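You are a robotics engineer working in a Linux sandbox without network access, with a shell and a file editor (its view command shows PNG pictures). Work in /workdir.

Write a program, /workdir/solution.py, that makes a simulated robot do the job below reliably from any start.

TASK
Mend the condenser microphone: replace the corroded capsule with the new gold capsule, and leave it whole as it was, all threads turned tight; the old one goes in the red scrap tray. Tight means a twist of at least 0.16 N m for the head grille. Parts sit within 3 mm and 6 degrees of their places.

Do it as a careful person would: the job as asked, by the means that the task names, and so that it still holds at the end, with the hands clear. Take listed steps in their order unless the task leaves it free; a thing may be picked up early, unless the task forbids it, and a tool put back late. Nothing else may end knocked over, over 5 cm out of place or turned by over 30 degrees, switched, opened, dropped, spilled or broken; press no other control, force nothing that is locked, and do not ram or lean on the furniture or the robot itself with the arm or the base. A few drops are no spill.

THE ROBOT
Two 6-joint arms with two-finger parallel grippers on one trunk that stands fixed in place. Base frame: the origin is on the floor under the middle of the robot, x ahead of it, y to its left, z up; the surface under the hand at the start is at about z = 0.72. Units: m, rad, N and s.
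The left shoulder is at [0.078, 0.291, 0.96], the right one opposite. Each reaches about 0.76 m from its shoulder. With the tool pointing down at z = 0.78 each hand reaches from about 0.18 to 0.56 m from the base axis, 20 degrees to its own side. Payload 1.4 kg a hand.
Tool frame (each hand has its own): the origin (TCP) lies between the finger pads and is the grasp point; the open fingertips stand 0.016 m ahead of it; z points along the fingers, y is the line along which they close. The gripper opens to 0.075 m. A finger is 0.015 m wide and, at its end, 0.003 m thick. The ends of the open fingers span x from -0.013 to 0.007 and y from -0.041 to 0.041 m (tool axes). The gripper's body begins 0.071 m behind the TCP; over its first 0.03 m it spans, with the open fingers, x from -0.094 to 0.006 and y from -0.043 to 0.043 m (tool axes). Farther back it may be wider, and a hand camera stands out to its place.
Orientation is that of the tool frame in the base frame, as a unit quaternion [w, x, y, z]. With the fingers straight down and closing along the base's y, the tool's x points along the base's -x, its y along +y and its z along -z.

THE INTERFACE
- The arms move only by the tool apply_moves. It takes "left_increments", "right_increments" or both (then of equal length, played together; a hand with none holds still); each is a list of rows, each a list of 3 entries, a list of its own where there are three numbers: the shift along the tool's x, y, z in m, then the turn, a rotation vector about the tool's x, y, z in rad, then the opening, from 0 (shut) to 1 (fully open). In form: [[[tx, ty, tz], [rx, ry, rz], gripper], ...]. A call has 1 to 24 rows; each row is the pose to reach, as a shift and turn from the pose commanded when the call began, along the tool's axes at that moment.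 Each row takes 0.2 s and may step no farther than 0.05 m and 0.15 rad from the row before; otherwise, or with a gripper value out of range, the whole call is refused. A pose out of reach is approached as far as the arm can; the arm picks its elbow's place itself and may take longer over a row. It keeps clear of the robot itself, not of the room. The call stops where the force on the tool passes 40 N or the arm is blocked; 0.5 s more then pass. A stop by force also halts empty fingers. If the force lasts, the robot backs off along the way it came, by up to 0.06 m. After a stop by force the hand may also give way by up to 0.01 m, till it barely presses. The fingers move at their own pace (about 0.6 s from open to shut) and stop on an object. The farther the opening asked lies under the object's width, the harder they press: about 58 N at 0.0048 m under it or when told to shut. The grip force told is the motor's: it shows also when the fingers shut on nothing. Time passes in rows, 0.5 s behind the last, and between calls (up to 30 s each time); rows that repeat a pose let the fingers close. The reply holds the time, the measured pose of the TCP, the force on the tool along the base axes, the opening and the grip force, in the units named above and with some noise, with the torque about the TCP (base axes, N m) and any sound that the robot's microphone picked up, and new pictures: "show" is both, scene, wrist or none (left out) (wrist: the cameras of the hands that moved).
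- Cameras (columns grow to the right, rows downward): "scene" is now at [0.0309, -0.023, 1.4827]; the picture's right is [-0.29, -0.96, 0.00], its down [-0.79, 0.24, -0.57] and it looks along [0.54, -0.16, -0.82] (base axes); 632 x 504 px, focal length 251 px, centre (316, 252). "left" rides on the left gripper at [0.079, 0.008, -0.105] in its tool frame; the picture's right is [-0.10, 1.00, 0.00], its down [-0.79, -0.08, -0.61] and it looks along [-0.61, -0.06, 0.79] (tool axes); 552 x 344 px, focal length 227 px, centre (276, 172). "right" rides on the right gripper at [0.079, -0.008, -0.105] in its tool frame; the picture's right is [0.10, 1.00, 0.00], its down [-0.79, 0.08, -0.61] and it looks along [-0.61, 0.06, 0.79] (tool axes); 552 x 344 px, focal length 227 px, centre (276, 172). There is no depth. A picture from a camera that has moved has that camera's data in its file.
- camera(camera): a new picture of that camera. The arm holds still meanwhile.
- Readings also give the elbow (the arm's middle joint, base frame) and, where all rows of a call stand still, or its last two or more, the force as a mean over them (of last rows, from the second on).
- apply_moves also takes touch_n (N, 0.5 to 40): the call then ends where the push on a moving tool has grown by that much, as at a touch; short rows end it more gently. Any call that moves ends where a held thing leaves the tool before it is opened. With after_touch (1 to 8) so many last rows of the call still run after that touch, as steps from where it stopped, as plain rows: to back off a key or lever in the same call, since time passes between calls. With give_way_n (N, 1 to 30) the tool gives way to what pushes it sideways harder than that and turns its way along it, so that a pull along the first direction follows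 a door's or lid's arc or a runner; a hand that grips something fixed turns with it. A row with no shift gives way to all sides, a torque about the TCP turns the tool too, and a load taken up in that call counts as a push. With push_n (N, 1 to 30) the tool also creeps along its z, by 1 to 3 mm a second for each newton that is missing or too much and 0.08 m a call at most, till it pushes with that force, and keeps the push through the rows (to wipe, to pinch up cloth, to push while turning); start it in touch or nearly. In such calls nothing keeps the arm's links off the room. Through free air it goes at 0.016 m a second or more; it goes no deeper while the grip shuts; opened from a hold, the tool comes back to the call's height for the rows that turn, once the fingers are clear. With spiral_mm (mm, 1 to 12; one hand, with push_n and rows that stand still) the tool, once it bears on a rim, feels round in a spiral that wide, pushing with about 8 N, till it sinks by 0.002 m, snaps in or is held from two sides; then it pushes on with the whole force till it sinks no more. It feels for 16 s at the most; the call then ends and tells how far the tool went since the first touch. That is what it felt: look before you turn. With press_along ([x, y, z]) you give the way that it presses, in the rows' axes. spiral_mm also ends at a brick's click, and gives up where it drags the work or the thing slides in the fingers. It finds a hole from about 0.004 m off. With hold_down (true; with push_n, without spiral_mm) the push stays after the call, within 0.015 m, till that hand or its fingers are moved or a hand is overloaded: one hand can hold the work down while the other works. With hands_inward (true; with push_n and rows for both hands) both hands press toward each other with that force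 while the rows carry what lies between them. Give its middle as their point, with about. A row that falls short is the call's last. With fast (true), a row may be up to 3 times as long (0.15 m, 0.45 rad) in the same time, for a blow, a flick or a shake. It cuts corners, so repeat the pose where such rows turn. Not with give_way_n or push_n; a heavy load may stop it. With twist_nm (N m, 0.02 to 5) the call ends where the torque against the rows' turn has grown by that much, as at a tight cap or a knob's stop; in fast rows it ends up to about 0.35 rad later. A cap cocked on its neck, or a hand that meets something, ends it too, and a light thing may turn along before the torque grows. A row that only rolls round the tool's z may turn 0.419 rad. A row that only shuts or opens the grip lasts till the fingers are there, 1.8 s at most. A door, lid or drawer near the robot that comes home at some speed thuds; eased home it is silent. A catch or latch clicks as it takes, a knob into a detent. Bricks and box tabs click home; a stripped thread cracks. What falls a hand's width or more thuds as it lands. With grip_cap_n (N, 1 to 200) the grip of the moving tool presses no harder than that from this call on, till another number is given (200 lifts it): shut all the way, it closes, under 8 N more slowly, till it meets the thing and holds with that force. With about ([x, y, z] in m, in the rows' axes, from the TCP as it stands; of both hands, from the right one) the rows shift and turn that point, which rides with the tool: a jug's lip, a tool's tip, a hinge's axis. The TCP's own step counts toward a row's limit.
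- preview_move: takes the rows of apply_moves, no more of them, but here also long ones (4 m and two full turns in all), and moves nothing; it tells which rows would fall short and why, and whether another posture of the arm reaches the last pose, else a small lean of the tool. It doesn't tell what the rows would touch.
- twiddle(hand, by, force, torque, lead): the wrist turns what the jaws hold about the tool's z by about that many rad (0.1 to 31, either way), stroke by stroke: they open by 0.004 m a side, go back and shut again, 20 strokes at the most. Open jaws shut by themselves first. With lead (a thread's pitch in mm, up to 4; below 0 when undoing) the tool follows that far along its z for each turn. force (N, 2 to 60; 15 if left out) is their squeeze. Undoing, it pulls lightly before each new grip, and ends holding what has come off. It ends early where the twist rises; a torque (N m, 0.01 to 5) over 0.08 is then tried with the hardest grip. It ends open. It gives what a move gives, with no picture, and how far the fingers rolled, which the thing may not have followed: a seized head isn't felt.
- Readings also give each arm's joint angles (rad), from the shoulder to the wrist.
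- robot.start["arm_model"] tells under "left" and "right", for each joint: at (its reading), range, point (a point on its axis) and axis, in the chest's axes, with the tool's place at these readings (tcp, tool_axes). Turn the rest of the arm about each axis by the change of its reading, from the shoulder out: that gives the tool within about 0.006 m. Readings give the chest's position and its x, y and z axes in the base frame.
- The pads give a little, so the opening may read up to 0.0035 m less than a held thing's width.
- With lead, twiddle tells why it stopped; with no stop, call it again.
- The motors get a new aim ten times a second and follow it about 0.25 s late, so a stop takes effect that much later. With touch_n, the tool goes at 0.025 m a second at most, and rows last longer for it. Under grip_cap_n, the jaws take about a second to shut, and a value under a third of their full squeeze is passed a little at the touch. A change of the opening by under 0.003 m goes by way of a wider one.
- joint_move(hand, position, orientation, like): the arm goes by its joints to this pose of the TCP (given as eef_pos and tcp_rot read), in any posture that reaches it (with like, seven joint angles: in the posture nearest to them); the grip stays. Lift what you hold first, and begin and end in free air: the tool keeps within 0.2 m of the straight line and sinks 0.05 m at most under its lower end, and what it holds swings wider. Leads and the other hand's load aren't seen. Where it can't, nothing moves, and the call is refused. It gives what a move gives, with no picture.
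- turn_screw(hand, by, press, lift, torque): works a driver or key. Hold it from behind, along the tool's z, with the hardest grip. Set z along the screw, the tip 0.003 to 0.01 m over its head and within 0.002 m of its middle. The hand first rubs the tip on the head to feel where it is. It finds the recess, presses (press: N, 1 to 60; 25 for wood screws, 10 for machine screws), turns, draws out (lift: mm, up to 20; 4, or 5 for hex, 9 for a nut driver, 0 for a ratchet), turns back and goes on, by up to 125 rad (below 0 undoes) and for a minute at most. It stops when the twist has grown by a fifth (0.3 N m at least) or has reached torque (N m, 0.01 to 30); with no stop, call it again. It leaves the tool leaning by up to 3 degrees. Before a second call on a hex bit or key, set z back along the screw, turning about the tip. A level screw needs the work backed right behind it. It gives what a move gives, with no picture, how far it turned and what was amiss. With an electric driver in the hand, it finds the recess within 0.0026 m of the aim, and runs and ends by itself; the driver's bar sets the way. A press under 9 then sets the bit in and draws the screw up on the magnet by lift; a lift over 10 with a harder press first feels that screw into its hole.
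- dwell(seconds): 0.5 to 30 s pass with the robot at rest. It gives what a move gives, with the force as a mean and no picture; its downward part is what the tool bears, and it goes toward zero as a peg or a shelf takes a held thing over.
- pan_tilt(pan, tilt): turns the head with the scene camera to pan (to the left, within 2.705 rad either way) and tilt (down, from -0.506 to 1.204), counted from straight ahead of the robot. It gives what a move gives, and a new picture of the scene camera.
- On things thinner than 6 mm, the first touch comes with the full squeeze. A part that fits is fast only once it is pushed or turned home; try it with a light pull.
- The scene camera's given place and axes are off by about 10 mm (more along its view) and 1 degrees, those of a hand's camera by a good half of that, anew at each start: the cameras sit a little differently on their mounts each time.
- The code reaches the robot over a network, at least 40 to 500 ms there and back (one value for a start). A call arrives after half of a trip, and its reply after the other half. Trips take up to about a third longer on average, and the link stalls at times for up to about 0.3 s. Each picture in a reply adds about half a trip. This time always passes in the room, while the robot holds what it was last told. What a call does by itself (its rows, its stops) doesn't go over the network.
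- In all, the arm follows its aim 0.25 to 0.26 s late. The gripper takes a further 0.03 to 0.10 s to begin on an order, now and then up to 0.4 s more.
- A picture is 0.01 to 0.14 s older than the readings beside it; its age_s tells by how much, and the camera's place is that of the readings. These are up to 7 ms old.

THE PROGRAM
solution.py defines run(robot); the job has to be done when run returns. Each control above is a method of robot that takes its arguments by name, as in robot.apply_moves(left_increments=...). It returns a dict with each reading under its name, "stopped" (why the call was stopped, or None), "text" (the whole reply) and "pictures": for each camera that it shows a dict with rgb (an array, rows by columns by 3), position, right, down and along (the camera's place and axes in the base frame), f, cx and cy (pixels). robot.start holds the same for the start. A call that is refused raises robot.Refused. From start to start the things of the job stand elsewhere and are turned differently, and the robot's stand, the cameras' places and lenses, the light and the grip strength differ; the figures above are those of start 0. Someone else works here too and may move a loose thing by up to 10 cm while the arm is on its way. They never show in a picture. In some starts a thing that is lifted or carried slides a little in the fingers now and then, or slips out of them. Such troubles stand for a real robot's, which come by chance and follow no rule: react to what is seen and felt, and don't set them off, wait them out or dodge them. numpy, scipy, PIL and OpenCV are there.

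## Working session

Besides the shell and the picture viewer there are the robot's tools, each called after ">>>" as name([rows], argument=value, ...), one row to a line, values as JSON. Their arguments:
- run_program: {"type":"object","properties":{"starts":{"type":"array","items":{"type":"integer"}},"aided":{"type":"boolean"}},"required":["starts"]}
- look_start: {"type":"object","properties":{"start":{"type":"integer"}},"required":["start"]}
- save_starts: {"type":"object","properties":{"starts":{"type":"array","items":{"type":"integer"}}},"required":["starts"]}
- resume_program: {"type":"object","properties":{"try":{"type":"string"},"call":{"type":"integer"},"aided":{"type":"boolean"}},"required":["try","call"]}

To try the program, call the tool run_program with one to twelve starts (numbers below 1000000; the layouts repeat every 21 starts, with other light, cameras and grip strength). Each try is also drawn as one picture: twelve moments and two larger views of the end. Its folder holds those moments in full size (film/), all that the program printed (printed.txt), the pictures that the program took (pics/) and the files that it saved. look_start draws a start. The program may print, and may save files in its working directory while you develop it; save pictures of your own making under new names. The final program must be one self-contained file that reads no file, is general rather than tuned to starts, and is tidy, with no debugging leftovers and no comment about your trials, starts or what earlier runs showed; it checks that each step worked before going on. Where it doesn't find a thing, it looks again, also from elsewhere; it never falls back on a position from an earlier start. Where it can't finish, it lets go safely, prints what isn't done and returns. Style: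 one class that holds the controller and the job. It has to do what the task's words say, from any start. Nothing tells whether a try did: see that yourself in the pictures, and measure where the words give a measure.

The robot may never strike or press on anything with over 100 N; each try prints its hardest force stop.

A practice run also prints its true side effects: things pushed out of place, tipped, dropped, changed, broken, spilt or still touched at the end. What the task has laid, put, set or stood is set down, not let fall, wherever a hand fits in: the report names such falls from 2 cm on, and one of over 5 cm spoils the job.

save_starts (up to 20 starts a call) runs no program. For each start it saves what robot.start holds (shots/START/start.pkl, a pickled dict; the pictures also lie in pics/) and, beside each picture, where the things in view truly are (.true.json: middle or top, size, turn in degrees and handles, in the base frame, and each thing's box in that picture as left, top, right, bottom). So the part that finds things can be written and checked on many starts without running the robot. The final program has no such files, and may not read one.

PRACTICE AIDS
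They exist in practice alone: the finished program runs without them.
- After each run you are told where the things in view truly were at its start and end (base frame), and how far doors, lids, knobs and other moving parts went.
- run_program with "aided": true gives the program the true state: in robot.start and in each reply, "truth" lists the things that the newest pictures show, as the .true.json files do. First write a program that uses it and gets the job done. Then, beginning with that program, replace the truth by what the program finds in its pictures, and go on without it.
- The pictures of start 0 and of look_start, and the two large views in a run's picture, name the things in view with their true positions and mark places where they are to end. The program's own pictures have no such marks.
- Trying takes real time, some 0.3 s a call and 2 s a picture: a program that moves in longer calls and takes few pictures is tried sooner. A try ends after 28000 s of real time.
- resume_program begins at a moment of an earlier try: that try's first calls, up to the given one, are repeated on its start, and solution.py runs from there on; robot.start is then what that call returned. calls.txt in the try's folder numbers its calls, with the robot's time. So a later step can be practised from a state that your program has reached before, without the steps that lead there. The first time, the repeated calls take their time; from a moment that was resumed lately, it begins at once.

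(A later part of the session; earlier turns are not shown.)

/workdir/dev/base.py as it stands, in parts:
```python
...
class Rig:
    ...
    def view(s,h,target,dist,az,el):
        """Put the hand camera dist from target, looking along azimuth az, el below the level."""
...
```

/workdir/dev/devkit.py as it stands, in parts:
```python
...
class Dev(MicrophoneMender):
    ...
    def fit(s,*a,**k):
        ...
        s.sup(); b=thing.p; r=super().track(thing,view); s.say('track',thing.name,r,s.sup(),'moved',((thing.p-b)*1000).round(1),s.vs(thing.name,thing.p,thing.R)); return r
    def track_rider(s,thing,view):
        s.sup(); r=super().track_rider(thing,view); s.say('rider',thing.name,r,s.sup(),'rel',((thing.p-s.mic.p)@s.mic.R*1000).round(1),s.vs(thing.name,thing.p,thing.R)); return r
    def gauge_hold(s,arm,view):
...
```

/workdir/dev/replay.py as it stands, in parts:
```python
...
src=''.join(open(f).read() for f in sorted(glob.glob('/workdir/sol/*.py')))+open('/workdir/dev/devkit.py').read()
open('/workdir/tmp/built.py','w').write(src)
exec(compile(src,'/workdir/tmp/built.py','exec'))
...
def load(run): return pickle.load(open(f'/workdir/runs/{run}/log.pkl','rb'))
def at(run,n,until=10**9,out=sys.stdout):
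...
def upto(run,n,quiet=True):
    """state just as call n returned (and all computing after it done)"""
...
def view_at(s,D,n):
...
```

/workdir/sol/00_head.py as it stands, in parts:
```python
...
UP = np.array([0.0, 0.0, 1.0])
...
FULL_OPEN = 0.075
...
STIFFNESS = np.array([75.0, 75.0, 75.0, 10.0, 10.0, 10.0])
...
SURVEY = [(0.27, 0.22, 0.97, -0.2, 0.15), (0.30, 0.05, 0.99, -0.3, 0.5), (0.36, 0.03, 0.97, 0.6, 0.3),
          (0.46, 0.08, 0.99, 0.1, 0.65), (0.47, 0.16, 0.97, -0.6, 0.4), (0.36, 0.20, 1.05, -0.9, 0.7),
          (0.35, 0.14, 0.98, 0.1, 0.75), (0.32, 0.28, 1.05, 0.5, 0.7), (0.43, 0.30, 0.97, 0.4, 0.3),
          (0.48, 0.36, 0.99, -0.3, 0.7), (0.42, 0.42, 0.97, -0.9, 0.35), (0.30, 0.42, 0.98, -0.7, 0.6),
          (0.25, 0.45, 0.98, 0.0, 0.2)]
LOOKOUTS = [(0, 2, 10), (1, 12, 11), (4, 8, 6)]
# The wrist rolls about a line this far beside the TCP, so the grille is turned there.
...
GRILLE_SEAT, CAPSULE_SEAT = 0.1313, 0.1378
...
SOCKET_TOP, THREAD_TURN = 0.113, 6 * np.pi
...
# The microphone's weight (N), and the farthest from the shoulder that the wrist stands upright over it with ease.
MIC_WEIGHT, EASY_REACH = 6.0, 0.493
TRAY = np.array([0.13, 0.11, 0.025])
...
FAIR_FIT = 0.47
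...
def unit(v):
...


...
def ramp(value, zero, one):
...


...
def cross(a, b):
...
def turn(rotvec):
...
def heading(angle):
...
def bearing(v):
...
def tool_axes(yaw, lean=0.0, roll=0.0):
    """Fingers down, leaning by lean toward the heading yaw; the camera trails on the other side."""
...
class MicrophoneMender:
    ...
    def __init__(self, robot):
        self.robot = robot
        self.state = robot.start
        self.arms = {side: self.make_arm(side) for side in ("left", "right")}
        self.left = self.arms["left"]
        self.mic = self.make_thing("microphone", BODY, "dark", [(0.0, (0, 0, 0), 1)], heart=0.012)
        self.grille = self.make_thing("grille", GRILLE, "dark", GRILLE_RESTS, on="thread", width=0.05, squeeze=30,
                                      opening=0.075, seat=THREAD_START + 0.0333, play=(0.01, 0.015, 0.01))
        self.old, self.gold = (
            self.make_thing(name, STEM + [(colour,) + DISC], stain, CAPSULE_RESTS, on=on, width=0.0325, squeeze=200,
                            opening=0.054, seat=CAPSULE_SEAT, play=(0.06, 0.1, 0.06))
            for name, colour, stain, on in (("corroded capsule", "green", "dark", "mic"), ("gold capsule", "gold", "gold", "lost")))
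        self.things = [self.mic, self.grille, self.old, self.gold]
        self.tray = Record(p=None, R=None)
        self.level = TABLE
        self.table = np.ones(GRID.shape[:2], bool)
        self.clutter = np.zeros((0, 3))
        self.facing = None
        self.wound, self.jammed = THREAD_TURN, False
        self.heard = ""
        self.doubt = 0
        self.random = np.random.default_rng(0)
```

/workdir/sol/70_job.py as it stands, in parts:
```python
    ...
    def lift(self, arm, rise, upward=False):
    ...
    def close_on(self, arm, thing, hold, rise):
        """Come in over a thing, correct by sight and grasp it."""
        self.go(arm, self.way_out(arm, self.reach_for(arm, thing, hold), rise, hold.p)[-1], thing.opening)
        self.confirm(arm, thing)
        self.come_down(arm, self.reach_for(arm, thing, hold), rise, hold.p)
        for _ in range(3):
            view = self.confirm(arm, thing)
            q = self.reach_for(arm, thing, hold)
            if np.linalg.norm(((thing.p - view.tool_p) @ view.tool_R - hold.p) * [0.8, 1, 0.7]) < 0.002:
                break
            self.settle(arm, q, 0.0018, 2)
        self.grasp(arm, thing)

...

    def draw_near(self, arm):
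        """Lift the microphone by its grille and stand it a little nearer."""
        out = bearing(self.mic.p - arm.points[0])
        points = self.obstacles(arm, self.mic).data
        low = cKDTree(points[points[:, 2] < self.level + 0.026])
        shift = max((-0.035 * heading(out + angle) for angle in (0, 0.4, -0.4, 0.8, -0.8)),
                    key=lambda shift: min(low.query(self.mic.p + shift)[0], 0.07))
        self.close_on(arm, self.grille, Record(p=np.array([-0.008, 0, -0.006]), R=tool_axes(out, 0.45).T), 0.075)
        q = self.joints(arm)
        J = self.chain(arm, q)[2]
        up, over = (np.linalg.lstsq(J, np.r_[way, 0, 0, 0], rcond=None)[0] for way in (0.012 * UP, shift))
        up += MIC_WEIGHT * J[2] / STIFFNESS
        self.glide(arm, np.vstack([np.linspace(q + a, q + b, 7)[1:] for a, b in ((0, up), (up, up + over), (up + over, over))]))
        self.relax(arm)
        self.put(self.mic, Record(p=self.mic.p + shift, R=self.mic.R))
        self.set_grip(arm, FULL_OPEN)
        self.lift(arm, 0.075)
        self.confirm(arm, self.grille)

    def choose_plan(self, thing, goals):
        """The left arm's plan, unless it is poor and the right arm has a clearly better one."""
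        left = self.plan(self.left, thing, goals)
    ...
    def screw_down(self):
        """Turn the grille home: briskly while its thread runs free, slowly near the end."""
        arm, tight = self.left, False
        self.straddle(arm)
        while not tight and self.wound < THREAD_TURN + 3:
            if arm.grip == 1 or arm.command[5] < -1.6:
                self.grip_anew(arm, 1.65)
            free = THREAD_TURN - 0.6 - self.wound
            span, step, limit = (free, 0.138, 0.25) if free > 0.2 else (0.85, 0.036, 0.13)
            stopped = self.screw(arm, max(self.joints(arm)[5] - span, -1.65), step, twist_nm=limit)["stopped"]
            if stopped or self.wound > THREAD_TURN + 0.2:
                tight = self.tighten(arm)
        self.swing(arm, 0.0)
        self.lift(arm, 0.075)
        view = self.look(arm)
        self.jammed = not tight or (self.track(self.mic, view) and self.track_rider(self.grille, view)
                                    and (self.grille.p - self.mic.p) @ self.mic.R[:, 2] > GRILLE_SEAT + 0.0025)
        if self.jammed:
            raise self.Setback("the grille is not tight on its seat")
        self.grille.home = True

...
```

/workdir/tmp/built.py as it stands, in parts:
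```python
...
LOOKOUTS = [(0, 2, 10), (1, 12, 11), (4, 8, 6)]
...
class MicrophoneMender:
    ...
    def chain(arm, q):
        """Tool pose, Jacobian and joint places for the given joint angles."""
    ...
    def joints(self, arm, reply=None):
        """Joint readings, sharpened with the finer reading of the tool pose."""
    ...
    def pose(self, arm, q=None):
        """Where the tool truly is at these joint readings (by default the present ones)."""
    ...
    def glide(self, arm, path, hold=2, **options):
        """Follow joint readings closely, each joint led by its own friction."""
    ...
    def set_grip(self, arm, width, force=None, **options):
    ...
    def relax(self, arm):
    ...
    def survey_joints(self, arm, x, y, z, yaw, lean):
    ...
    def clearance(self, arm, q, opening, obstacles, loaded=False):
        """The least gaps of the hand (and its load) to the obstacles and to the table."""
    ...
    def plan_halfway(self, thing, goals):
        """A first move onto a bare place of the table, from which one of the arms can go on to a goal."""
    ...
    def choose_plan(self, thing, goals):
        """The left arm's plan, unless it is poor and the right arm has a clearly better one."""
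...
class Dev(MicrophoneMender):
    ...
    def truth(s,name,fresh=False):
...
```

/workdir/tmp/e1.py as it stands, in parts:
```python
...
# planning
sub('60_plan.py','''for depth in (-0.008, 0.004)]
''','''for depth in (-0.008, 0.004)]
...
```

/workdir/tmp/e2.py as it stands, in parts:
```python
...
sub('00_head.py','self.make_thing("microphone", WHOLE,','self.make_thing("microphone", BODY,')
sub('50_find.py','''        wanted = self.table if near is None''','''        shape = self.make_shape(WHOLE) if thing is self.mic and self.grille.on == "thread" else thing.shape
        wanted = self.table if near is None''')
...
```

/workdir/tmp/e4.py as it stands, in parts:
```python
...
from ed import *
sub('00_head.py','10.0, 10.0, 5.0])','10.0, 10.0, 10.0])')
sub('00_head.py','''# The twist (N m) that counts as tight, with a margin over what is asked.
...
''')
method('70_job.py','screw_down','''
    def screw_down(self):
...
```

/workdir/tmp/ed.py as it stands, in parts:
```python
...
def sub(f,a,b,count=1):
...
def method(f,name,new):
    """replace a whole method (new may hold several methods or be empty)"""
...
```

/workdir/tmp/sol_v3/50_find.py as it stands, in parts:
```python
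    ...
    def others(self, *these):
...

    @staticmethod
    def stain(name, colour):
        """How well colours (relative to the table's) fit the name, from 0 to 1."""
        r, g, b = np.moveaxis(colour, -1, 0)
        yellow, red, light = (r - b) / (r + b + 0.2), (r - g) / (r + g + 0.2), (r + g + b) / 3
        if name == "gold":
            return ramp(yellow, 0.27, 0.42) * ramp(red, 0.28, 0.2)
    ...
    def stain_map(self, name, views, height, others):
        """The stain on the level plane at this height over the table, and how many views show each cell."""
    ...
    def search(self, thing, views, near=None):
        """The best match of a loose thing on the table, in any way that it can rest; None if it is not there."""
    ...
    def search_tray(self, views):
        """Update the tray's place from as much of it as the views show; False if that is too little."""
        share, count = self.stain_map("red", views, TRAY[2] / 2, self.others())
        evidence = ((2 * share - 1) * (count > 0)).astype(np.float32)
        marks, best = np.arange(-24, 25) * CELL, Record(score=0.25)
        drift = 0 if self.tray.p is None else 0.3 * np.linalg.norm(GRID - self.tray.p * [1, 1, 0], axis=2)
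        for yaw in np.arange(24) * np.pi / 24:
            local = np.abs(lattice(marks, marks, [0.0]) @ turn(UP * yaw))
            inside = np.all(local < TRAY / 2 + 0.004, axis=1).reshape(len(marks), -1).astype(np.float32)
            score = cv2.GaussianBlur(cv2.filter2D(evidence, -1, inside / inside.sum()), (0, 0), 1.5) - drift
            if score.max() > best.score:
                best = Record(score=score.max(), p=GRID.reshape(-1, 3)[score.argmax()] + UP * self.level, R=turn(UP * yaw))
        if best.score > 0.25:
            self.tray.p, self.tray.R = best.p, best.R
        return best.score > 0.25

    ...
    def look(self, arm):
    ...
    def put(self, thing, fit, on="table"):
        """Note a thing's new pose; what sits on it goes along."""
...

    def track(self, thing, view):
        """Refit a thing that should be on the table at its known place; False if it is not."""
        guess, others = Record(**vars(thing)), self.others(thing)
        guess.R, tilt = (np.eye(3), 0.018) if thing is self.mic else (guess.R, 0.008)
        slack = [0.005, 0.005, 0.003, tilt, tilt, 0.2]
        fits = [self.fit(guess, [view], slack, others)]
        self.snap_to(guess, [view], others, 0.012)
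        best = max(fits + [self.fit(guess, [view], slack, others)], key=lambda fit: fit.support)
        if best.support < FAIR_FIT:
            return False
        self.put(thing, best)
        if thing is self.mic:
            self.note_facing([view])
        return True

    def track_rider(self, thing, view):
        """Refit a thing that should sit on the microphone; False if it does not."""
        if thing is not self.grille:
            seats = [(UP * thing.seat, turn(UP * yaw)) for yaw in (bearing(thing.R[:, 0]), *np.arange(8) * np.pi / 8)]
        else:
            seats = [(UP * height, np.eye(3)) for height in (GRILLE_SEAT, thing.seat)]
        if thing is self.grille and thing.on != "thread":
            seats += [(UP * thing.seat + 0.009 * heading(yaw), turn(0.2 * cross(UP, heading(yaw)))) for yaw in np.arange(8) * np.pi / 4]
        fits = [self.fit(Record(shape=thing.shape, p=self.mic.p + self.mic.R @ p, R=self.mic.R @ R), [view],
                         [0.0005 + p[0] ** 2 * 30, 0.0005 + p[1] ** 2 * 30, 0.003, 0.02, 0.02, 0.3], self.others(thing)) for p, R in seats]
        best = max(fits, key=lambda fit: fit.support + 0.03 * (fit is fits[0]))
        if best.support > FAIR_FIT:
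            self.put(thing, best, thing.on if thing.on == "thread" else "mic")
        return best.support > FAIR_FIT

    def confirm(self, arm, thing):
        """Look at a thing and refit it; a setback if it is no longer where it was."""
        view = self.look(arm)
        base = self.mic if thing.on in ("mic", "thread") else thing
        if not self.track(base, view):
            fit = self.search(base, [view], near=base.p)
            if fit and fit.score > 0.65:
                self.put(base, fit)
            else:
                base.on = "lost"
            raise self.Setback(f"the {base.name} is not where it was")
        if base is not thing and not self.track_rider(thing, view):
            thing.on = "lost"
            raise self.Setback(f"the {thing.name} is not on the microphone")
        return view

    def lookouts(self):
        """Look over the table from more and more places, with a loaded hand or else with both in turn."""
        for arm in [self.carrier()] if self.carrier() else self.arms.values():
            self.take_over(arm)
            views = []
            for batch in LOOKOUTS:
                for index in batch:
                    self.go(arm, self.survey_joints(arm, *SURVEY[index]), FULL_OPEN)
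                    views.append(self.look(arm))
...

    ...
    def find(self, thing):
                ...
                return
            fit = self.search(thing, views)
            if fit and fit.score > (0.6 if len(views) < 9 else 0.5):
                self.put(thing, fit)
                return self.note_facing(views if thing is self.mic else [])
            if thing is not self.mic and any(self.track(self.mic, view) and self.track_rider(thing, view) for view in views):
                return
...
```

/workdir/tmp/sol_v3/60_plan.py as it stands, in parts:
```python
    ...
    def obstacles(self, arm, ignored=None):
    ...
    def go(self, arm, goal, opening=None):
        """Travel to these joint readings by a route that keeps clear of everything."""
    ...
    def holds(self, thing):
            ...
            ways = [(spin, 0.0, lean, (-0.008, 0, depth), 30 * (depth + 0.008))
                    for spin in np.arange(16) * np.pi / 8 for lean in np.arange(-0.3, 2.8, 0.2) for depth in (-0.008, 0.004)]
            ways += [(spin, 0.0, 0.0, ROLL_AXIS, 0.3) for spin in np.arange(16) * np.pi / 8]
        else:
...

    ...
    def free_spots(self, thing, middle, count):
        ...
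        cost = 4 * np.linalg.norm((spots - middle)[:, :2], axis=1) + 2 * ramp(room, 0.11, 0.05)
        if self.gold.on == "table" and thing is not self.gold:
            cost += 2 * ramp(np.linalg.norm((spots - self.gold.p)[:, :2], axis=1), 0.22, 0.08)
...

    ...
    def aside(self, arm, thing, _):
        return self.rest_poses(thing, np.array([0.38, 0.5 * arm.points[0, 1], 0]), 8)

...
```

```bash
cd /workdir; cat > tmp/e5.py <<'E'
import sys; sys.path.insert(0,'/workdir/tmp')
from ed import *
sub('00_head.py','MIC_WEIGHT, EASY_REACH = 6.0, 0.493','MIC_WEIGHT, EASY_REACH = 11.5, 0.493')
sub('00_head.py','''GRILLE_RESTS, on="thread", width=0.05, squeeze=30,
                                      opening''','''GRILLE_RESTS, heart=-0.024, on="thread", width=0.05, squeeze=30,
                                      opening''')
sub('00_head.py','''        self.wound, self.jammed = THREAD_TURN, False
''','''        self.wound, self.jammed, self.draws = THREAD_TURN, False, 0
''')
sub('00_head.py','''LOOKOUTS = [(0, 2, 10), (1, 12, 11), (4, 8, 6)]''','''LOOKOUTS = [[SURVEY[0], SURVEY[2], SURVEY[10]], [(0.31, 0.36, 0.96, -0.5, -0.3), (0.3, 0.14, 0.96, 0.2, -0.3), SURVEY[1]],
            [SURVEY[4], SURVEY[8], SURVEY[12]]]''')
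sub('50_find.py','''                for index in batch:
                    self.go(arm, self.survey_joints(arm, *SURVEY[index]), FULL_OPEN)''','''                for place in batch:
                    self.go(arm, self.survey_joints(arm, *place), FULL_OPEN)''')
sub('50_find.py','''        slack = [0.005, 0.005, 0.003, tilt, tilt, 0.2]
''','''        slack = [0.005, 0.005, 0.003, tilt, tilt, self.yaw_slack(thing, view)]
''')
sub('50_find.py','''    def track(self, thing, view):''','''    @staticmethod
    def yaw_slack(thing, view):
        """A standing disc shows its turn from above, but hardly from in front."""
        return 0.006 + 0.3 * ramp(unit(view.p - thing.p)[2], 0.4, 0.65)

    def track(self, thing, view):''')
method('50_find.py','track_rider','''
    def track_rider(self, thing, view, enough=FAIR_FIT):
        """Refit a thing that should sit on the microphone; False if it does not."""
        seats, spin = [(UP * thing.seat, turn(UP * bearing(thing.R[:, 0])))], 0.3
        if thing.on == "thread":
            seats.append((UP * GRILLE_SEAT, np.eye(3)))
        elif thing is self.grille:
            seats += [(UP * thing.seat + 0.009 * heading(yaw), turn(0.2 * cross(UP, heading(yaw)))) for yaw in np.arange(8) * np.pi / 4]
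        elif thing.on == "mic" and self.yaw_slack(thing, view) < 0.1:
            spin = self.yaw_slack(thing, view)
        else:
            seats += [(UP * thing.seat, turn(UP * yaw)) for yaw in np.arange(8) * np.pi / 8]
        fits = [self.fit(Record(shape=thing.shape, p=self.mic.p + self.mic.R @ p, R=self.mic.R @ R), [view],
                         [0.0005 + p[0] ** 2 * 30, 0.0005 + p[1] ** 2 * 30, 0.003, 0.02, 0.02, spin], self.others(thing)) for p, R in seats]
        best = max(fits, key=lambda fit: fit.support + 0.03 * (fit is fits[0] and thing is not self.grille))
        if best.support > enough:
            self.put(thing, best, thing.on if thing.on == "thread" else "mic")
        return best.support > enough
''')
sub('50_find.py','''        if base is not thing and not self.track_rider(thing, view):''','''        if thing.on == "mic" and not self.track_rider(thing, view):''')
sub('50_find.py','''self.track_rider(thing, view) for view in views):''','''self.track_rider(thing, view, 0.65) for view in views):''')
sub('60_plan.py','for lean in np.arange(-0.3, 2.8, 0.2)','for lean in np.arange(-0.7, 2.8, 0.2)')
sub('60_plan.py','''        if self.gold.on == "table" and thing is not self.gold:''','''        cost += 2 * ramp(spots[:, 0], 0.37, 0.27)
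        if self.gold.on == "table" and thing is not self.gold:''')
sub('60_plan.py','np.array([0.38, 0.5 * arm.points[0, 1], 0]), 8)','np.array([0.4, 0.5 * arm.points[0, 1], 0]), 8)')
method('70_job.py','draw_near','''
    def draw_near(self, arm):
        """Lift the microphone by its grille and stand it a little nearer."""
        out = bearing(self.mic.p - arm.points[0])
        points = self.obstacles(arm, self.mic).data
        low = cKDTree(points[points[:, 2] < self.level + 0.026])
        shift = max((-0.03 * heading(out + angle) for angle in (0, 0.4, -0.4, 0.8, -0.8)),
                    key=lambda shift: min(low.query(self.mic.p + shift)[0], 0.07))
        self.close_on(arm, self.grille, Record(p=np.array([-0.008, 0, -0.006]), R=tool_axes(out, 0.45).T), 0.075)
        q, before = self.joints(arm), self.pose(arm)[0]
        J = self.chain(arm, q)[2]
        up, over = (np.linalg.lstsq(J, np.r_[way, 0, 0, 0], rcond=None)[0] for way in (0.012 * UP, shift))
        up += MIC_WEIGHT * J[2] / STIFFNESS
        self.draws += 1
        self.glide(arm, np.vstack([np.linspace(q + a, q + b, 11)[1:] for a, b in ((0, up), (up, up + over), (up + over, over))]))
        self.relax(arm)
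        self.put(self.mic, Record(p=self.mic.p + (self.pose(arm)[0] - before) * [1, 1, 0], R=self.mic.R))
        self.set_grip(arm, FULL_OPEN)
        self.lift(arm, 0.075)
        self.confirm(arm, self.mic)
''')
sub('70_job.py','''        for _ in range(3):
            if np.linalg.norm((self.mic.p - arm.points[0])[:2]) > EASY_REACH:
                self.draw_near(arm)
''','''        while self.draws < 4 and np.linalg.norm((self.mic.p - arm.points[0])[:2]) > EASY_REACH + 0.012 * (self.draws > 0):
            self.draw_near(arm)
''')
E
python tmp/e5.py; sed -i 's/def track_rider(s,thing,view):/def track_rider(s,thing,view,*a):/; s/super().track_rider(thing,view)/super().track_rider(thing,view,*a)/' dev/devkit.py; grep -n "grille.p, self.old.p" sol/*.py; cat tmp/t7.py
```

```text
sol/70_job.py:387:        self.grille.p, self.old.p = self.mic.p + UP * GRILLE_SEAT, self.mic.p + UP * CAPSULE_SEAT
import sys; sys.path.insert(0,'dev')
from sv import *
import time
def sv2(r):
    m,V=views_of(r[5:]); V=[v for k,v in V.items() if k>0]; L=m.left
    L.droop=np.zeros(6); L.white=m.table_colour(V); T={}
    for v in V: m.develop(v); T.update(v.truth)
    L.landmarks=pickle.load(open(f'tmp/lm_{r[9:]}.pkl','rb'))
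    g=m.search(m.mic,V); m.put(m.mic,m.fit(g,g.views,[.01]*3+[.005]*3)); m.level=m.mic.p[2]
    m.note_facing(V)
    m.put(m.gold,m.search(m.gold,V)); m.search_tray(V); m.map_table(L,V)
    return m,V,T
def desc(m,arm,p,R):
    out=unit((p-arm.points[0])*[1,1,0]); side=cross(UP,out)
    return f'lean{np.arctan2(R[:,2]@out,-R[2,2]):.2f} sw{R[:,2]@side:.2f} roll{np.arctan2(R[:,0]@side,R[:,1]@side):.2f}'
def show(m,tag,thing,goals):
    t=time.time(); pl=m.choose_plan(thing,goals)
    if not pl: print('  ',tag,'NONE',round(time.time()-t,1)); return
    arm=pl.arm
    g=m.best_goal(arm,thing,pl.hold,goals,m.obstacles(arm,thing))
    print('  ',tag,arm.side,f'cost {pl.cost:.2f} t{time.time()-t:.1f} hold',pl.hold.p[2],'up',pl.hold.R[:,2].round(2),'pick',desc(m,arm,*m.tool_pose(thing.p,thing.R,pl.hold)),'put',desc(m,arm,*m.tool_pose(g.p,g.R,pl.hold)),g.p.round(3),'tilt',round(np.arccos(min(1,g.R[2,2])),2),'yaw',round(np.degrees(wrap(bearing(g.R[:,1])-m.facing,np.pi)))); return g
if __name__=='__main__':
  for r in SV:
    try: m,V,T=sv2(r)
    except Exception as e: print(r,'ERR',e); continue
    L=m.left; print(r,m.mic.p,m.gold.p,m.facing and round(np.degrees(wrap(m.facing+np.pi/2)-np.radians(T['microphone body']['yaw']))))
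    q=m.turning_joints(L); w=m.way_out(L,q,0.075,ROLL_AXIS); print('   turn',q,'hover',w[-1],desc(m,L,*m.pose(L,w[-1])))
    m.mic.shape=m.make_shape(BODY); m.facing=np.radians(T['microphone body']['yaw']-90)
    m.old.p=m.mic.p+UP*CAPSULE_SEAT; m.old.R=Rz(m.facing-np.pi/2)
    p,R=m.pose(L,q); hold=Record(p=ROLL_AXIS,R=R.T); t=time.time()
    g=m.best_goal(L,m.grille,hold,m.aside,m.obstacles(L)); print('   aside',g.p,g.cost,desc(m,L,*m.pose(L,g.q)),round(time.time()-t,1))
    m.grille.p,m.grille.R,m.grille.on=g.p,g.R,'table'
    show(m,'old',m.old,m.in_tray); m.old.p=None
    g=show(m,'gold',m.gold,m.in_socket); m.gold.p=m.mic.p+UP*CAPSULE_SEAT; m.gold.on='mic'
    if g and abs(wrap(bearing(g.R[:,1])-m.facing,np.pi))>0.05:
        m.gold.R=g.R; show(m,'gold2',m.gold,m.in_socket)
    show(m,'grille',m.grille,m.on_boss)
```

```bash
cd /workdir; cat > tmp/e6.py <<'E'
import sys; sys.path.insert(0,'/workdir/tmp')
from ed import *
sub('50_find.py','''            seats.append((UP * GRILLE_SEAT, np.eye(3)))''','''            seats.insert(0, (UP * GRILLE_SEAT, np.eye(3)))''')
sub('50_find.py','''0.03 * (fit is fits[0] and thing is not self.grille))''','''0.03 * (fit is fits[0]))''')
E
python tmp/e6.py; cat > tmp/s4.py <<'E'
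import sys; sys.path.insert(0,'/workdir/dev')
from replay import *
import time
D=load('028_start21'); s=at(D,162); s._out=open('/dev/null','w')
for a in s.arms.values():
    for b in LOOKOUTS:
        for pl in b:
            q=s.survey_joints(a,*pl); print(a.side,pl,q, q is not None and s.clearance(a,q,0.075,s.obstacles(a)))
for p in [(0.213,0.283),(0.2,0.15),(0.19,0.3),(0.23,0.4),(0.22,0.05),(0.25,0.25),(0.39,0.15),(0.35,0.2),(0.6,0.15)]:
    s.grille.p=np.array([*p,s.level+0.0333]); t=time.time()
    try:
        pl=s.choose_plan(s.grille,s.on_boss)
        if pl: print(p,'direct',round(pl.cost,2)); continue
        pl,there=s.plan_halfway(s.grille,s.on_boss); print(p,'halfway',pl.arm.side,round(pl.cost,2),pl.hold.p,pl.hold.R[:,2].round(2),there()[0][1],round(time.time()-t,1))
    except s.Trouble as e: print(p,e,round(time.time()-t,1))
E
python tmp/s4.py & python tmp/t7.py 2>&1 | grep -E "runs|aside|NONE|ERR|grille" ; wait
```

```text
runs/019_start0 [0.3397 0.1277 0.7175] [0.4562 0.093  0.7489] 1
   aside [0.38   0.44   0.7508] 1.2425917750366355 lean0.00 sw-0.00 roll0.18 0.0
   grille left cost 0.63 t0.2 hold -0.009 up [ 0.  0. -1.] pick lean0.00 sw0.00 roll0.02 put lean-0.01 sw-0.01 roll0.05 [0.342 0.127 0.854] tilt 0.02 yaw 31
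runs/019_start1 [0.4688 0.2719 0.7175] [0.5816 0.3685 0.7481] 3
   aside [0.38   0.14   0.7508] 0.18041620862408214 lean0.00 sw0.00 roll-0.02 0.0
   grille left cost 0.65 t0.2 hold -0.009 up [ 0.  0. -1.] pick lean0.00 sw0.00 roll-0.08 put lean-0.02 sw-0.01 roll-0.29 [0.471 0.273 0.854] tilt 0.02 yaw -79
runs/019_start3 [0.5227 0.2098 0.7142] [0.5334 0.4209 0.7458] 2
   aside [0.38   0.16   0.7475] 0.34802801852938847 lean-0.00 sw0.00 roll-0.16 0.0
   grille left cost 0.63 t0.2 hold -0.009 up [ 0.  0. -1.] pick lean0.00 sw0.00 roll-0.02 put lean-0.01 sw-0.01 roll0.01 [0.524 0.211 0.851] tilt 0.01 yaw -63
runs/019_start5 [0.4795 0.0369 0.7211] [ 0.4562 -0.0672  0.753 ] -2
   aside [0.4    0.36   0.7544] 0.9155217203617997 lean0.00 sw0.00 roll-0.08 0.0
   grille left cost 0.71 t0.3 hold -0.009 up [ 0.  0. -1.] pick lean0.00 sw0.00 roll0.20 put lean-0.01 sw-0.01 roll-0.61 [0.481 0.037 0.858] tilt 0.01 yaw -39
runs/019_start6 [0.4778 0.1071 0.7143] [0.6561 0.253  0.7456] 1
   aside [0.38   0.24   0.7476] 0.44737317506470387 lean-0.00 sw-0.00 roll-0.16 0.0
   grille left cost 0.64 t0.2 hold -0.009 up [ 0.  0. -1.] pick lean0.00 sw0.00 roll-0.21 put lean-0.01 sw-0.01 roll-0.04 [0.48  0.107 0.851] tilt 0.01 yaw 58
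runs/019_start10 [0.5408 0.2153 0.7093] [0.5031 0.4277 0.7423] -2
   aside [0.4    0.14   0.7426] 0.11652224223633771 lean0.00 sw-0.00 roll0.12 0.0
   grille left cost 0.63 t0.2 hold -0.009 up [ 0.  0. -1.] pick lean0.00 sw0.00 roll-0.05 put lean-0.02 sw-0.00 roll0.03 [0.543 0.216 0.846] tilt 0.02 yaw -73
runs/019_start14 [0.3085 0.1735 0.7211] [0.4136 0.1955 0.7285] None
   aside [0.4    0.44   0.7544] 1.2344429328220439 lean0.00 sw0.00 roll0.06 0.0
   grille left cost 0.65 t0.1 hold -0.009 up [ 0.  0. -1.] pick lean0.00 sw0.00 roll-0.00 put lean-0.01 sw-0.01 roll-0.32 [0.31  0.174 0.858] tilt 0.01 yaw 87
runs/019_start15 [0.5579 0.1806 0.7113] [0.5822 0.0925 0.745 ] 2
   aside [0.38   0.18   0.7446] 0.2209687071342639 lean0.00 sw0.00 roll-0.13 0.0
   grille NONE 1.6
runs/019_start19 [0.5075 0.0835 0.7116] [0.3484 0.2981 0.7472] -3
   aside [ 0.38   -0.02    0.7449] 0.7639858437299909 lean0.00 sw0.00 roll0.07 0.0
   grille left cost 0.82 t0.3 hold -0.009 up [ 0.  0. -1.] pick lean0.00 sw0.00 roll-0.00 put lean-0.01 sw-0.02 roll-0.70 [0.51  0.085 0.848] tilt 0.02 yaw -75
runs/019_start20 [0.3523 0.1607 0.7209] [0.452  0.4328 0.7521] -1
   aside [0.5    0.1    0.7542] 0.5543569650159709 lean0.00 sw0.00 roll0.41 0.0
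   grille left cost 0.73 t0.3 hold -0.009 up [ 0.  0. -1.] pick lean0.00 sw0.00 roll0.39 put lean-0.01 sw-0.01 roll0.62 [0.354 0.162 0.857] tilt 0.02 yaw -70
runs/019_start26 [0.4792 0.0378 0.723 ] [ 0.4557 -0.0659  0.7548] 0
   aside [0.4    0.36   0.7563] 0.9147276284559199 lean0.00 sw0.00 roll-0.08 0.0
   grille left cost 0.66 t0.2 hold -0.009 up [ 0.  0. -1.] pick lean0.00 sw0.00 roll0.20 put lean-0.00 sw-0.00 roll-0.40 [0.48  0.038 0.86 ] tilt 0.0 yaw -50
runs/019_start27 [0.4767 0.1075 0.7153] [0.6545 0.2527 0.7469] 0
   aside [0.38   0.24   0.7486] 0.4475583764091996 lean-0.00 sw-0.00 roll-0.16 0.0
   grille left cost 0.64 t0.2 hold -0.009 up [ 0.  0. -1.] pick lean0.00 sw0.00 roll-0.21 put lean-0.01 sw-0.01 roll-0.04 [0.478 0.108 0.852] tilt 0.01 yaw 58
left (0.27, 0.22, 0.97, -0.2, 0.15) [ 0.3518 -0.1583  1.9839  1.209   1.5663  0.1317] (0.035, np.float64(0.23520199593063962))
left (0.36, 0.03, 0.97, 0.6, 0.3) [0.7501 0.491  1.2143 1.4102 1.8362 1.3217] (0.035, np.float64(0.23500662101820202))
left (0.42, 0.42, 0.97, -0.9, 0.35) [-0.3615  0.3575  1.4095  1.3052  1.211  -1.2613] (0.035, np.float64(0.2350253025603496))
left (0.31, 0.36, 0.96, -0.5, -0.3) None False
left (0.3, 0.14, 0.96, 0.2, -0.3) None False
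left (0.3, 0.05, 0.99, -0.3, 0.5) [0.8702 0.0247 1.7727 0.9546 1.8056 0.4942] (0.035, np.float64(0.25533133099404137))
left (0.47, 0.16, 0.97, -0.6, 0.4) [ 0.3133  0.4233  1.3408  1.0335  1.4335 -0.2836] (0.035, np.float64(0.23508332042051594))
left (0.43, 0.3, 0.97, 0.4, 0.3) [0.0075 0.2658 1.5383 1.1022 1.6612 0.3727] (0.035, np.float64(0.2350048929740336))
left (0.25, 0.45, 0.98, 0.0, 0.2) [-0.6439 -0.1359  1.9229  1.2352  1.4242 -0.6526] (0.035, np.float64(0.24509498081253733))
right (0.27, 0.22, 0.97, -0.2, 0.15) [ 0.3392 -0.1754  1.998   1.1805  1.5721  0.1751] (0.035, np.float64(0.2352018825537061))
right (0.36, 0.03, 0.97, 0.6, 0.3) [0.7481 0.4673 1.2501 1.3659 1.8437 1.3754] (0.035, np.float64(0.2350065152595079))
right (0.42, 0.42, 0.97, -0.9, 0.35) [-0.3755  0.3547  1.4136  1.2777  1.2171 -1.2202] (0.035, np.float64(0.23502533782276847))
right (0.31, 0.36, 0.96, -0.5, -0.3) [-0.0632  0.2869  1.6529  1.4677  1.7099 -0.5054] (0.035, np.float64(0.22559634378026805))
right (0.3, 0.14, 0.96, 0.2, -0.3) None False
right (0.3, 0.05, 0.99, -0.3, 0.5) [0.8696 0.0042 1.7938 0.9225 1.8127 0.5495] (0.035, np.float64(0.2553312948528085))
right (0.47, 0.16, 0.97, -0.6, 0.4) [ 0.3057  0.4057  1.3663  0.9952  1.438  -0.2348] (0.035, np.float64(0.2350833513699665))
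right (0.43, 0.3, 0.97, 0.4, 0.3) [-0.0045  0.2534  1.5544  1.0657  1.6654  0.417 ] (0.035, np.float64(0.23500508271030407))
right (0.25, 0.45, 0.98, 0.0, 0.2) [-0.6658 -0.1331  1.9202  1.2065  1.4283 -0.6186] (0.035, np.float64(0.24509497027438454))
(0.213, 0.283) halfway left 7.04 [-0.008  0.     0.004] [ 0.64  0.   -0.76] [0.5    0.16   0.7515] 2.8
(0.2, 0.15) no way to bring the grille to its place 103.7
(0.19, 0.3) no way to bring the grille to its place 108.5
(0.23, 0.4) halfway left 4.82 [-0.008  0.     0.004] [ 0.64  0.   -0.76] [0.5    0.16   0.7515] 1.5
(0.22, 0.05) halfway left 6.77 [-0.008  0.     0.004] [ 0.64  0.   -0.76] [0.5    0.16   0.7515] 2.0
(0.25, 0.25) direct 3.04
(0.39, 0.15) halfway left 7.26 [-0.008  0.     0.004] [ 0.64  0.   -0.76] [0.5    0.16   0.7515] 2.3
(0.35, 0.2) halfway left 3.37 [-0.008  0.    -0.008] [-0.1  0.  -1. ] [0.5    0.16   0.7515] 2.3
(0.6, 0.15) halfway left 2.32 [-0.008  0.     0.004] [-0.64  0.   -0.76] [0.5    0.16   0.7515] 2.7
```

```bash
cd /workdir; cat > tmp/s5.py <<'E'
import sys; sys.path.insert(0,'/workdir/dev')
from replay import *
D=load('028_start32')
for i,(n,k,r) in enumerate(D['log']):
    for t in r.get('truth',[]) or []:
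        if 'tray' in t['name'] and i in (0,5,114,138,140,146): print(i,t)
for c in sorted(D['snaps']): print(c,pickle.loads(D['snaps'][c])['tray'].p, pickle.loads(D['snaps'][c])['arms']['right'].shift)
s=at(D,154)
for a in s.arms.values():
  for pl in [(0.3,0.4,0.96,-1.3,0.0),(0.32,0.04,0.96,0.9,0.1),(0.3,0.1,0.96,1.0,0.1)]:
    print(pl,s.survey_joints(a,*pl))
E
python tmp/s5.py;  python tmp/v1.py runs/028_start32 0,0,552,344,1 114 138 146
```

```text
0 {'name': 'red scrap tray', 'top': [0.523, -0.172, 0.724], 'size': [0.12, 0.1], 'yaw': -71.0}
0 {'name': 'red scrap tray', 'centre': [0.523, -0.172, 0.732], 'size': [0.13, 0.11, 0.025], 'yaw': -71.0, 'tilt': 0, 'foot_top_z': [0.72, 0.745]}
5 {'name': 'red scrap tray', 'centre': [0.523, -0.172, 0.732], 'size': [0.13, 0.11, 0.025], 'yaw': -71.0, 'tilt': 0, 'foot_top_z': [0.72, 0.745]}
114 {'name': 'red scrap tray', 'top': [0.523, -0.172, 0.724], 'size': [0.12, 0.1], 'yaw': -71.0}
114 {'name': 'red scrap tray', 'centre': [0.523, -0.172, 0.732], 'size': [0.13, 0.11, 0.025], 'yaw': -71.0, 'tilt': 0, 'foot_top_z': [0.72, 0.745]}
138 {'name': 'red scrap tray', 'top': [0.523, -0.172, 0.724], 'size': [0.12, 0.1], 'yaw': -71.0}
138 {'name': 'red scrap tray', 'centre': [0.523, -0.172, 0.732], 'size': [0.13, 0.11, 0.025], 'yaw': -71.0, 'tilt': 0, 'foot_top_z': [0.72, 0.745]}
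140 {'name': 'red scrap tray', 'top': [0.523, -0.172, 0.724], 'size': [0.12, 0.1], 'yaw': -71.0}
140 {'name': 'red scrap tray', 'centre': [0.523, -0.172, 0.732], 'size': [0.13, 0.11, 0.025], 'yaw': -71.0, 'tilt': 0, 'foot_top_z': [0.72, 0.745]}
146 {'name': 'red scrap tray', 'top': [0.523, -0.172, 0.724], 'size': [0.12, 0.1], 'yaw': -71.0}
146 {'name': 'red scrap tray', 'centre': [0.523, -0.172, 0.732], 'size': [0.13, 0.11, 0.025], 'yaw': -71.0, 'tilt': 0, 'foot_top_z': [0.72, 0.745]}
14 [ 0.528  -0.18    0.7149] [0. 0. 0.]
66 [ 0.528  -0.18    0.7149] [0. 0. 0.]
74 [ 0.528  -0.18    0.7149] [0. 0. 0.]
95 [ 0.528  -0.18    0.7149] [ 0.0099 -0.0056  0.0034]
99 [ 0.528  -0.18    0.7149] [ 0.0099 -0.0056  0.0034]
116 [ 0.536  -0.2     0.7149] [ 0.0099 -0.0056  0.0034]
124 [ 0.536  -0.2     0.7149] [ 0.0099 -0.0056  0.0034]
144 [ 0.532  -0.18    0.7149] [ 0.0099 -0.0056  0.0034]
154 [ 0.54   -0.168   0.7149] [ 0.0099 -0.0056  0.0034]
182 [ 0.54   -0.168   0.7149] [ 0.0099 -0.0056  0.0034]
216 [ 0.54   -0.168   0.7149] [ 0.0099 -0.0056  0.0034]
266 [ 0.54   -0.168   0.7149] [ 0.0099 -0.0056  0.0034]
(0.3, 0.4, 0.96, -1.3, 0.0) [-0.2247 -0.0544  1.9481  1.2461  1.5839 -1.5718]
(0.32, 0.04, 0.96, 0.9, 0.1) [0.7115 0.3575 1.455  1.3313 1.6837 1.5646]
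(0.3, 0.1, 0.96, 1.0, 0.1) [0.6078 0.1425 1.7268 1.2742 1.6838 1.5609]
(0.3, 0.4, 0.96, -1.3, 0.0) [-0.212  -0.0979  1.9967  1.1987  1.5769 -1.4635]
(0.32, 0.04, 0.96, 0.9, 0.1) [0.7405 0.3397 1.4856 1.2791 1.6767 1.6893]
(0.3, 0.1, 0.96, 1.0, 0.1) [0.6405 0.1224 1.7572 1.2249 1.6767 1.6893]
114 [('microphone body', [0.519, 0.149, 0.777], 0, -57.0), ('gold capsule', [0.546, 0.269, 0.744], 0, 46.0), ('head grille', [0.359, 0.145, 0.753], 0, -96.0), ('corroded capsule', [0.527, -0.163, 0.826], 31, -134.0)]
138 [('microphone body', [0.519, 0.149, 0.777], 0, -57.0), ('gold capsule', [0.546, 0.269, 0.744], 0, 46.0), ('head grille', [0.359, 0.145, 0.753], 0, -96.0), ('corroded capsule', [0.534, -0.186, 0.794], 44, -78.0)]
146 [('microphone body', [0.519, 0.149, 0.777], 0, -57.0), ('gold capsule', [0.546, 0.269, 0.744], 0, 46.0), ('head grille', [0.359, 0.145, 0.753], 0, -96.0), ('corroded capsule', [0.547, -0.17, 0.819], 47, -75.0)]
```

View /workdir/tmp/a.png

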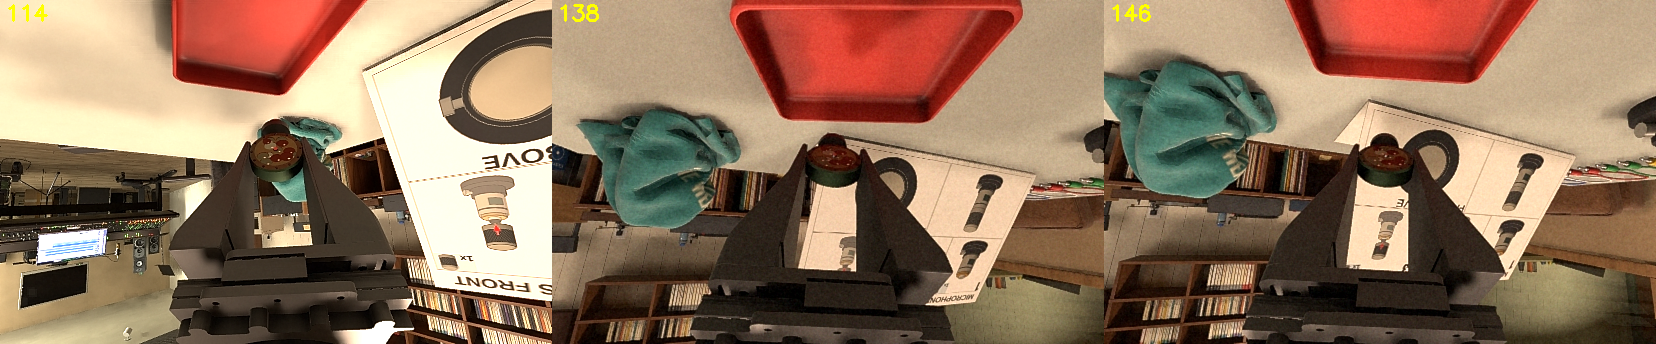

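```bash
cd /workdir; cat > tmp/s6.py <<'E'
import sys; sys.path.insert(0,'/workdir/dev')
from replay import *
import re
for st in (21,32,35,40,41,48):
    run=f'028_start{st}'; D=load(run); txt=open(f'runs/{run}/dev.txt').read()
    calls=[int(x) for x in re.findall(r'\[(\d+) t=\d+\] +search_tray',txt)]
    T=[t for t in D['log'][0][2]['truth'] if 'tray' in t['name'] and 'centre' in t] or [t for e in D['log'] for t in e[2].get('truth',[]) or [] if 'tray' in t['name'] and 'centre' in t]
    T=np.array(T[0]['centre'])
    s=at(D,14); s._out=open('/dev/null','w'); s.tray.p=None
    V=[view_at(s,D,n) for n in range(2,15)]; s.search_tray(V); p0=s.tray.p
    mic=np.array([t for v in V for k,t in v.truth.items() if k=='microphone body'][0]['centre'])
    out=f'{st} micshift {((s.mic.p-mic)*1000).round()[:2]} survey {((s.tray.p-T)*1000).round()[:2]}'
    for c in calls[1:]:
        if not D['log'][c][2]['pictures']: continue
        k=min(x for x in D['snaps'] if x>c); s=at(D,k); s._out=open('/dev/null','w'); s.tray.p=p0
        ok=s.search_tray([view_at(s,D,c)]); out+=f' | {c} {ok} {((s.tray.p-T)*1000).round()[:2]}'
    print(out)
E
python tmp/s6.py; cat > tmp/e7.py <<'E'
import sys; sys.path.insert(0,'/workdir/tmp')
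from ed import *
sub('50_find.py','''        share, count = self.stain_map("red", views, TRAY[2] / 2, self.others())
        evidence = ((2 * share - 1) * (count > 0)).astype(np.float32)
''','''        shares, counts = np.stack([self.stain_map("red", views, height, self.others()) for height in (0.004, TRAY[2])], 1)
        evidence = ((2 * np.where(counts > 0, shares, 1).min(0) - 1) * (counts[1] > 0)).astype(np.float32)
''')
sub('50_find.py','local < TRAY / 2 + 0.004','local < TRAY / 2')
sub('00_head.py','[(0.31, 0.36, 0.96, -0.5, -0.3), (0.3, 0.14, 0.96, 0.2, -0.3), SURVEY[1]]','[(0.3, 0.1, 0.96, 1.0, 0.1), (0.3, 0.4, 0.96, -1.3, 0.0), SURVEY[1]]')
E
python tmp/e7.py; python tmp/s6.py
```

```text
21 micshift [12.  4.] survey [19.  1.] | 88 True [3. 1.]
32 micshift [-0. -4.] survey [ 5. -8.] | 114 True [ 13. -28.] | 138 True [21.  0.] | 144 False [ 5. -8.] | 146 True [17.  4.]
35 micshift [-15.  -5.] survey [-14.  -9.] | 82 True [-10. -13.]
40 micshift [-9.  1.] survey [-4. -6.] | 88 True [  0. -18.]
41 micshift [-18.   2.] survey [-8. -8.] | 75 True [ -8. -20.]
48 micshift [2. 6.] survey [10.  2.] | 99 True [2. 6.]
21 micshift [12.  4.] survey [15.  9.] | 88 True [3. 1.]
32 micshift [-0. -4.] survey [ 1. -4.] | 114 True [  1. -16.] | 138 True [ 5. -4.] | 144 False [ 1. -4.] | 146 True [5. 0.]
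35 micshift [-15.  -5.] survey [-18.  -5.] | 82 True [-22.  -5.]
40 micshift [-9.  1.] survey [-4.  2.] | 88 True [-8. -2.]
41 micshift [-18.   2.] survey [-16.   0.] | 75 True [-16.  -4.]
48 micshift [2. 6.] survey [ 6. 10.] | 99 True [-2.  6.]
```

```bash
cd /workdir; cat > tmp/e8.py <<'E'
import sys; sys.path.insert(0,'/workdir/tmp')
from ed import *
sub('50_find.py','''                for place in batch:
                    self.go(arm, self.survey_joints(arm, *place), FULL_OPEN)
                    views.append(self.look(arm))
''','''                for q in (self.survey_joints(arm, *place) for place in batch):
                    if q is not None:
                        self.go(arm, q, FULL_OPEN)
                        views.append(self.look(arm))
''')
sub('50_find.py','''            fit = self.search(thing, views)
            if fit and fit.score > (0.6 if len(views) < 9 else 0.5):
''','''            fits = [self.search(thing, views, near) for near in (thing.p, None)]
            fit = max(filter(None, fits), key=lambda fit: fit.score, default=None)
            if fit and fit.score > (0.6 if len(views) < 8 else 0.5):
''')
E
python tmp/e8.py; echo 'MAXSET=6; CAP=1200
def experiment(s):
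    s.mend()' > dev/job.py; dev/mk.sh dev/job.py; rm -rf tmp/sol_v4; cp -r sol tmp/sol_v4; python - <<'E'
import sys; sys.path.insert(0,'/workdir/dev')
from replay import *
for run,snap in (('028_start21',123),('028_start40',127)):
    s=upto(run,snap+6,quiet=True); print(s.grille.on,s.grille.p)
E
```

```text
table [0.2136 0.2756 0.7536]
table [0.3978 0.1439 0.7459]
```

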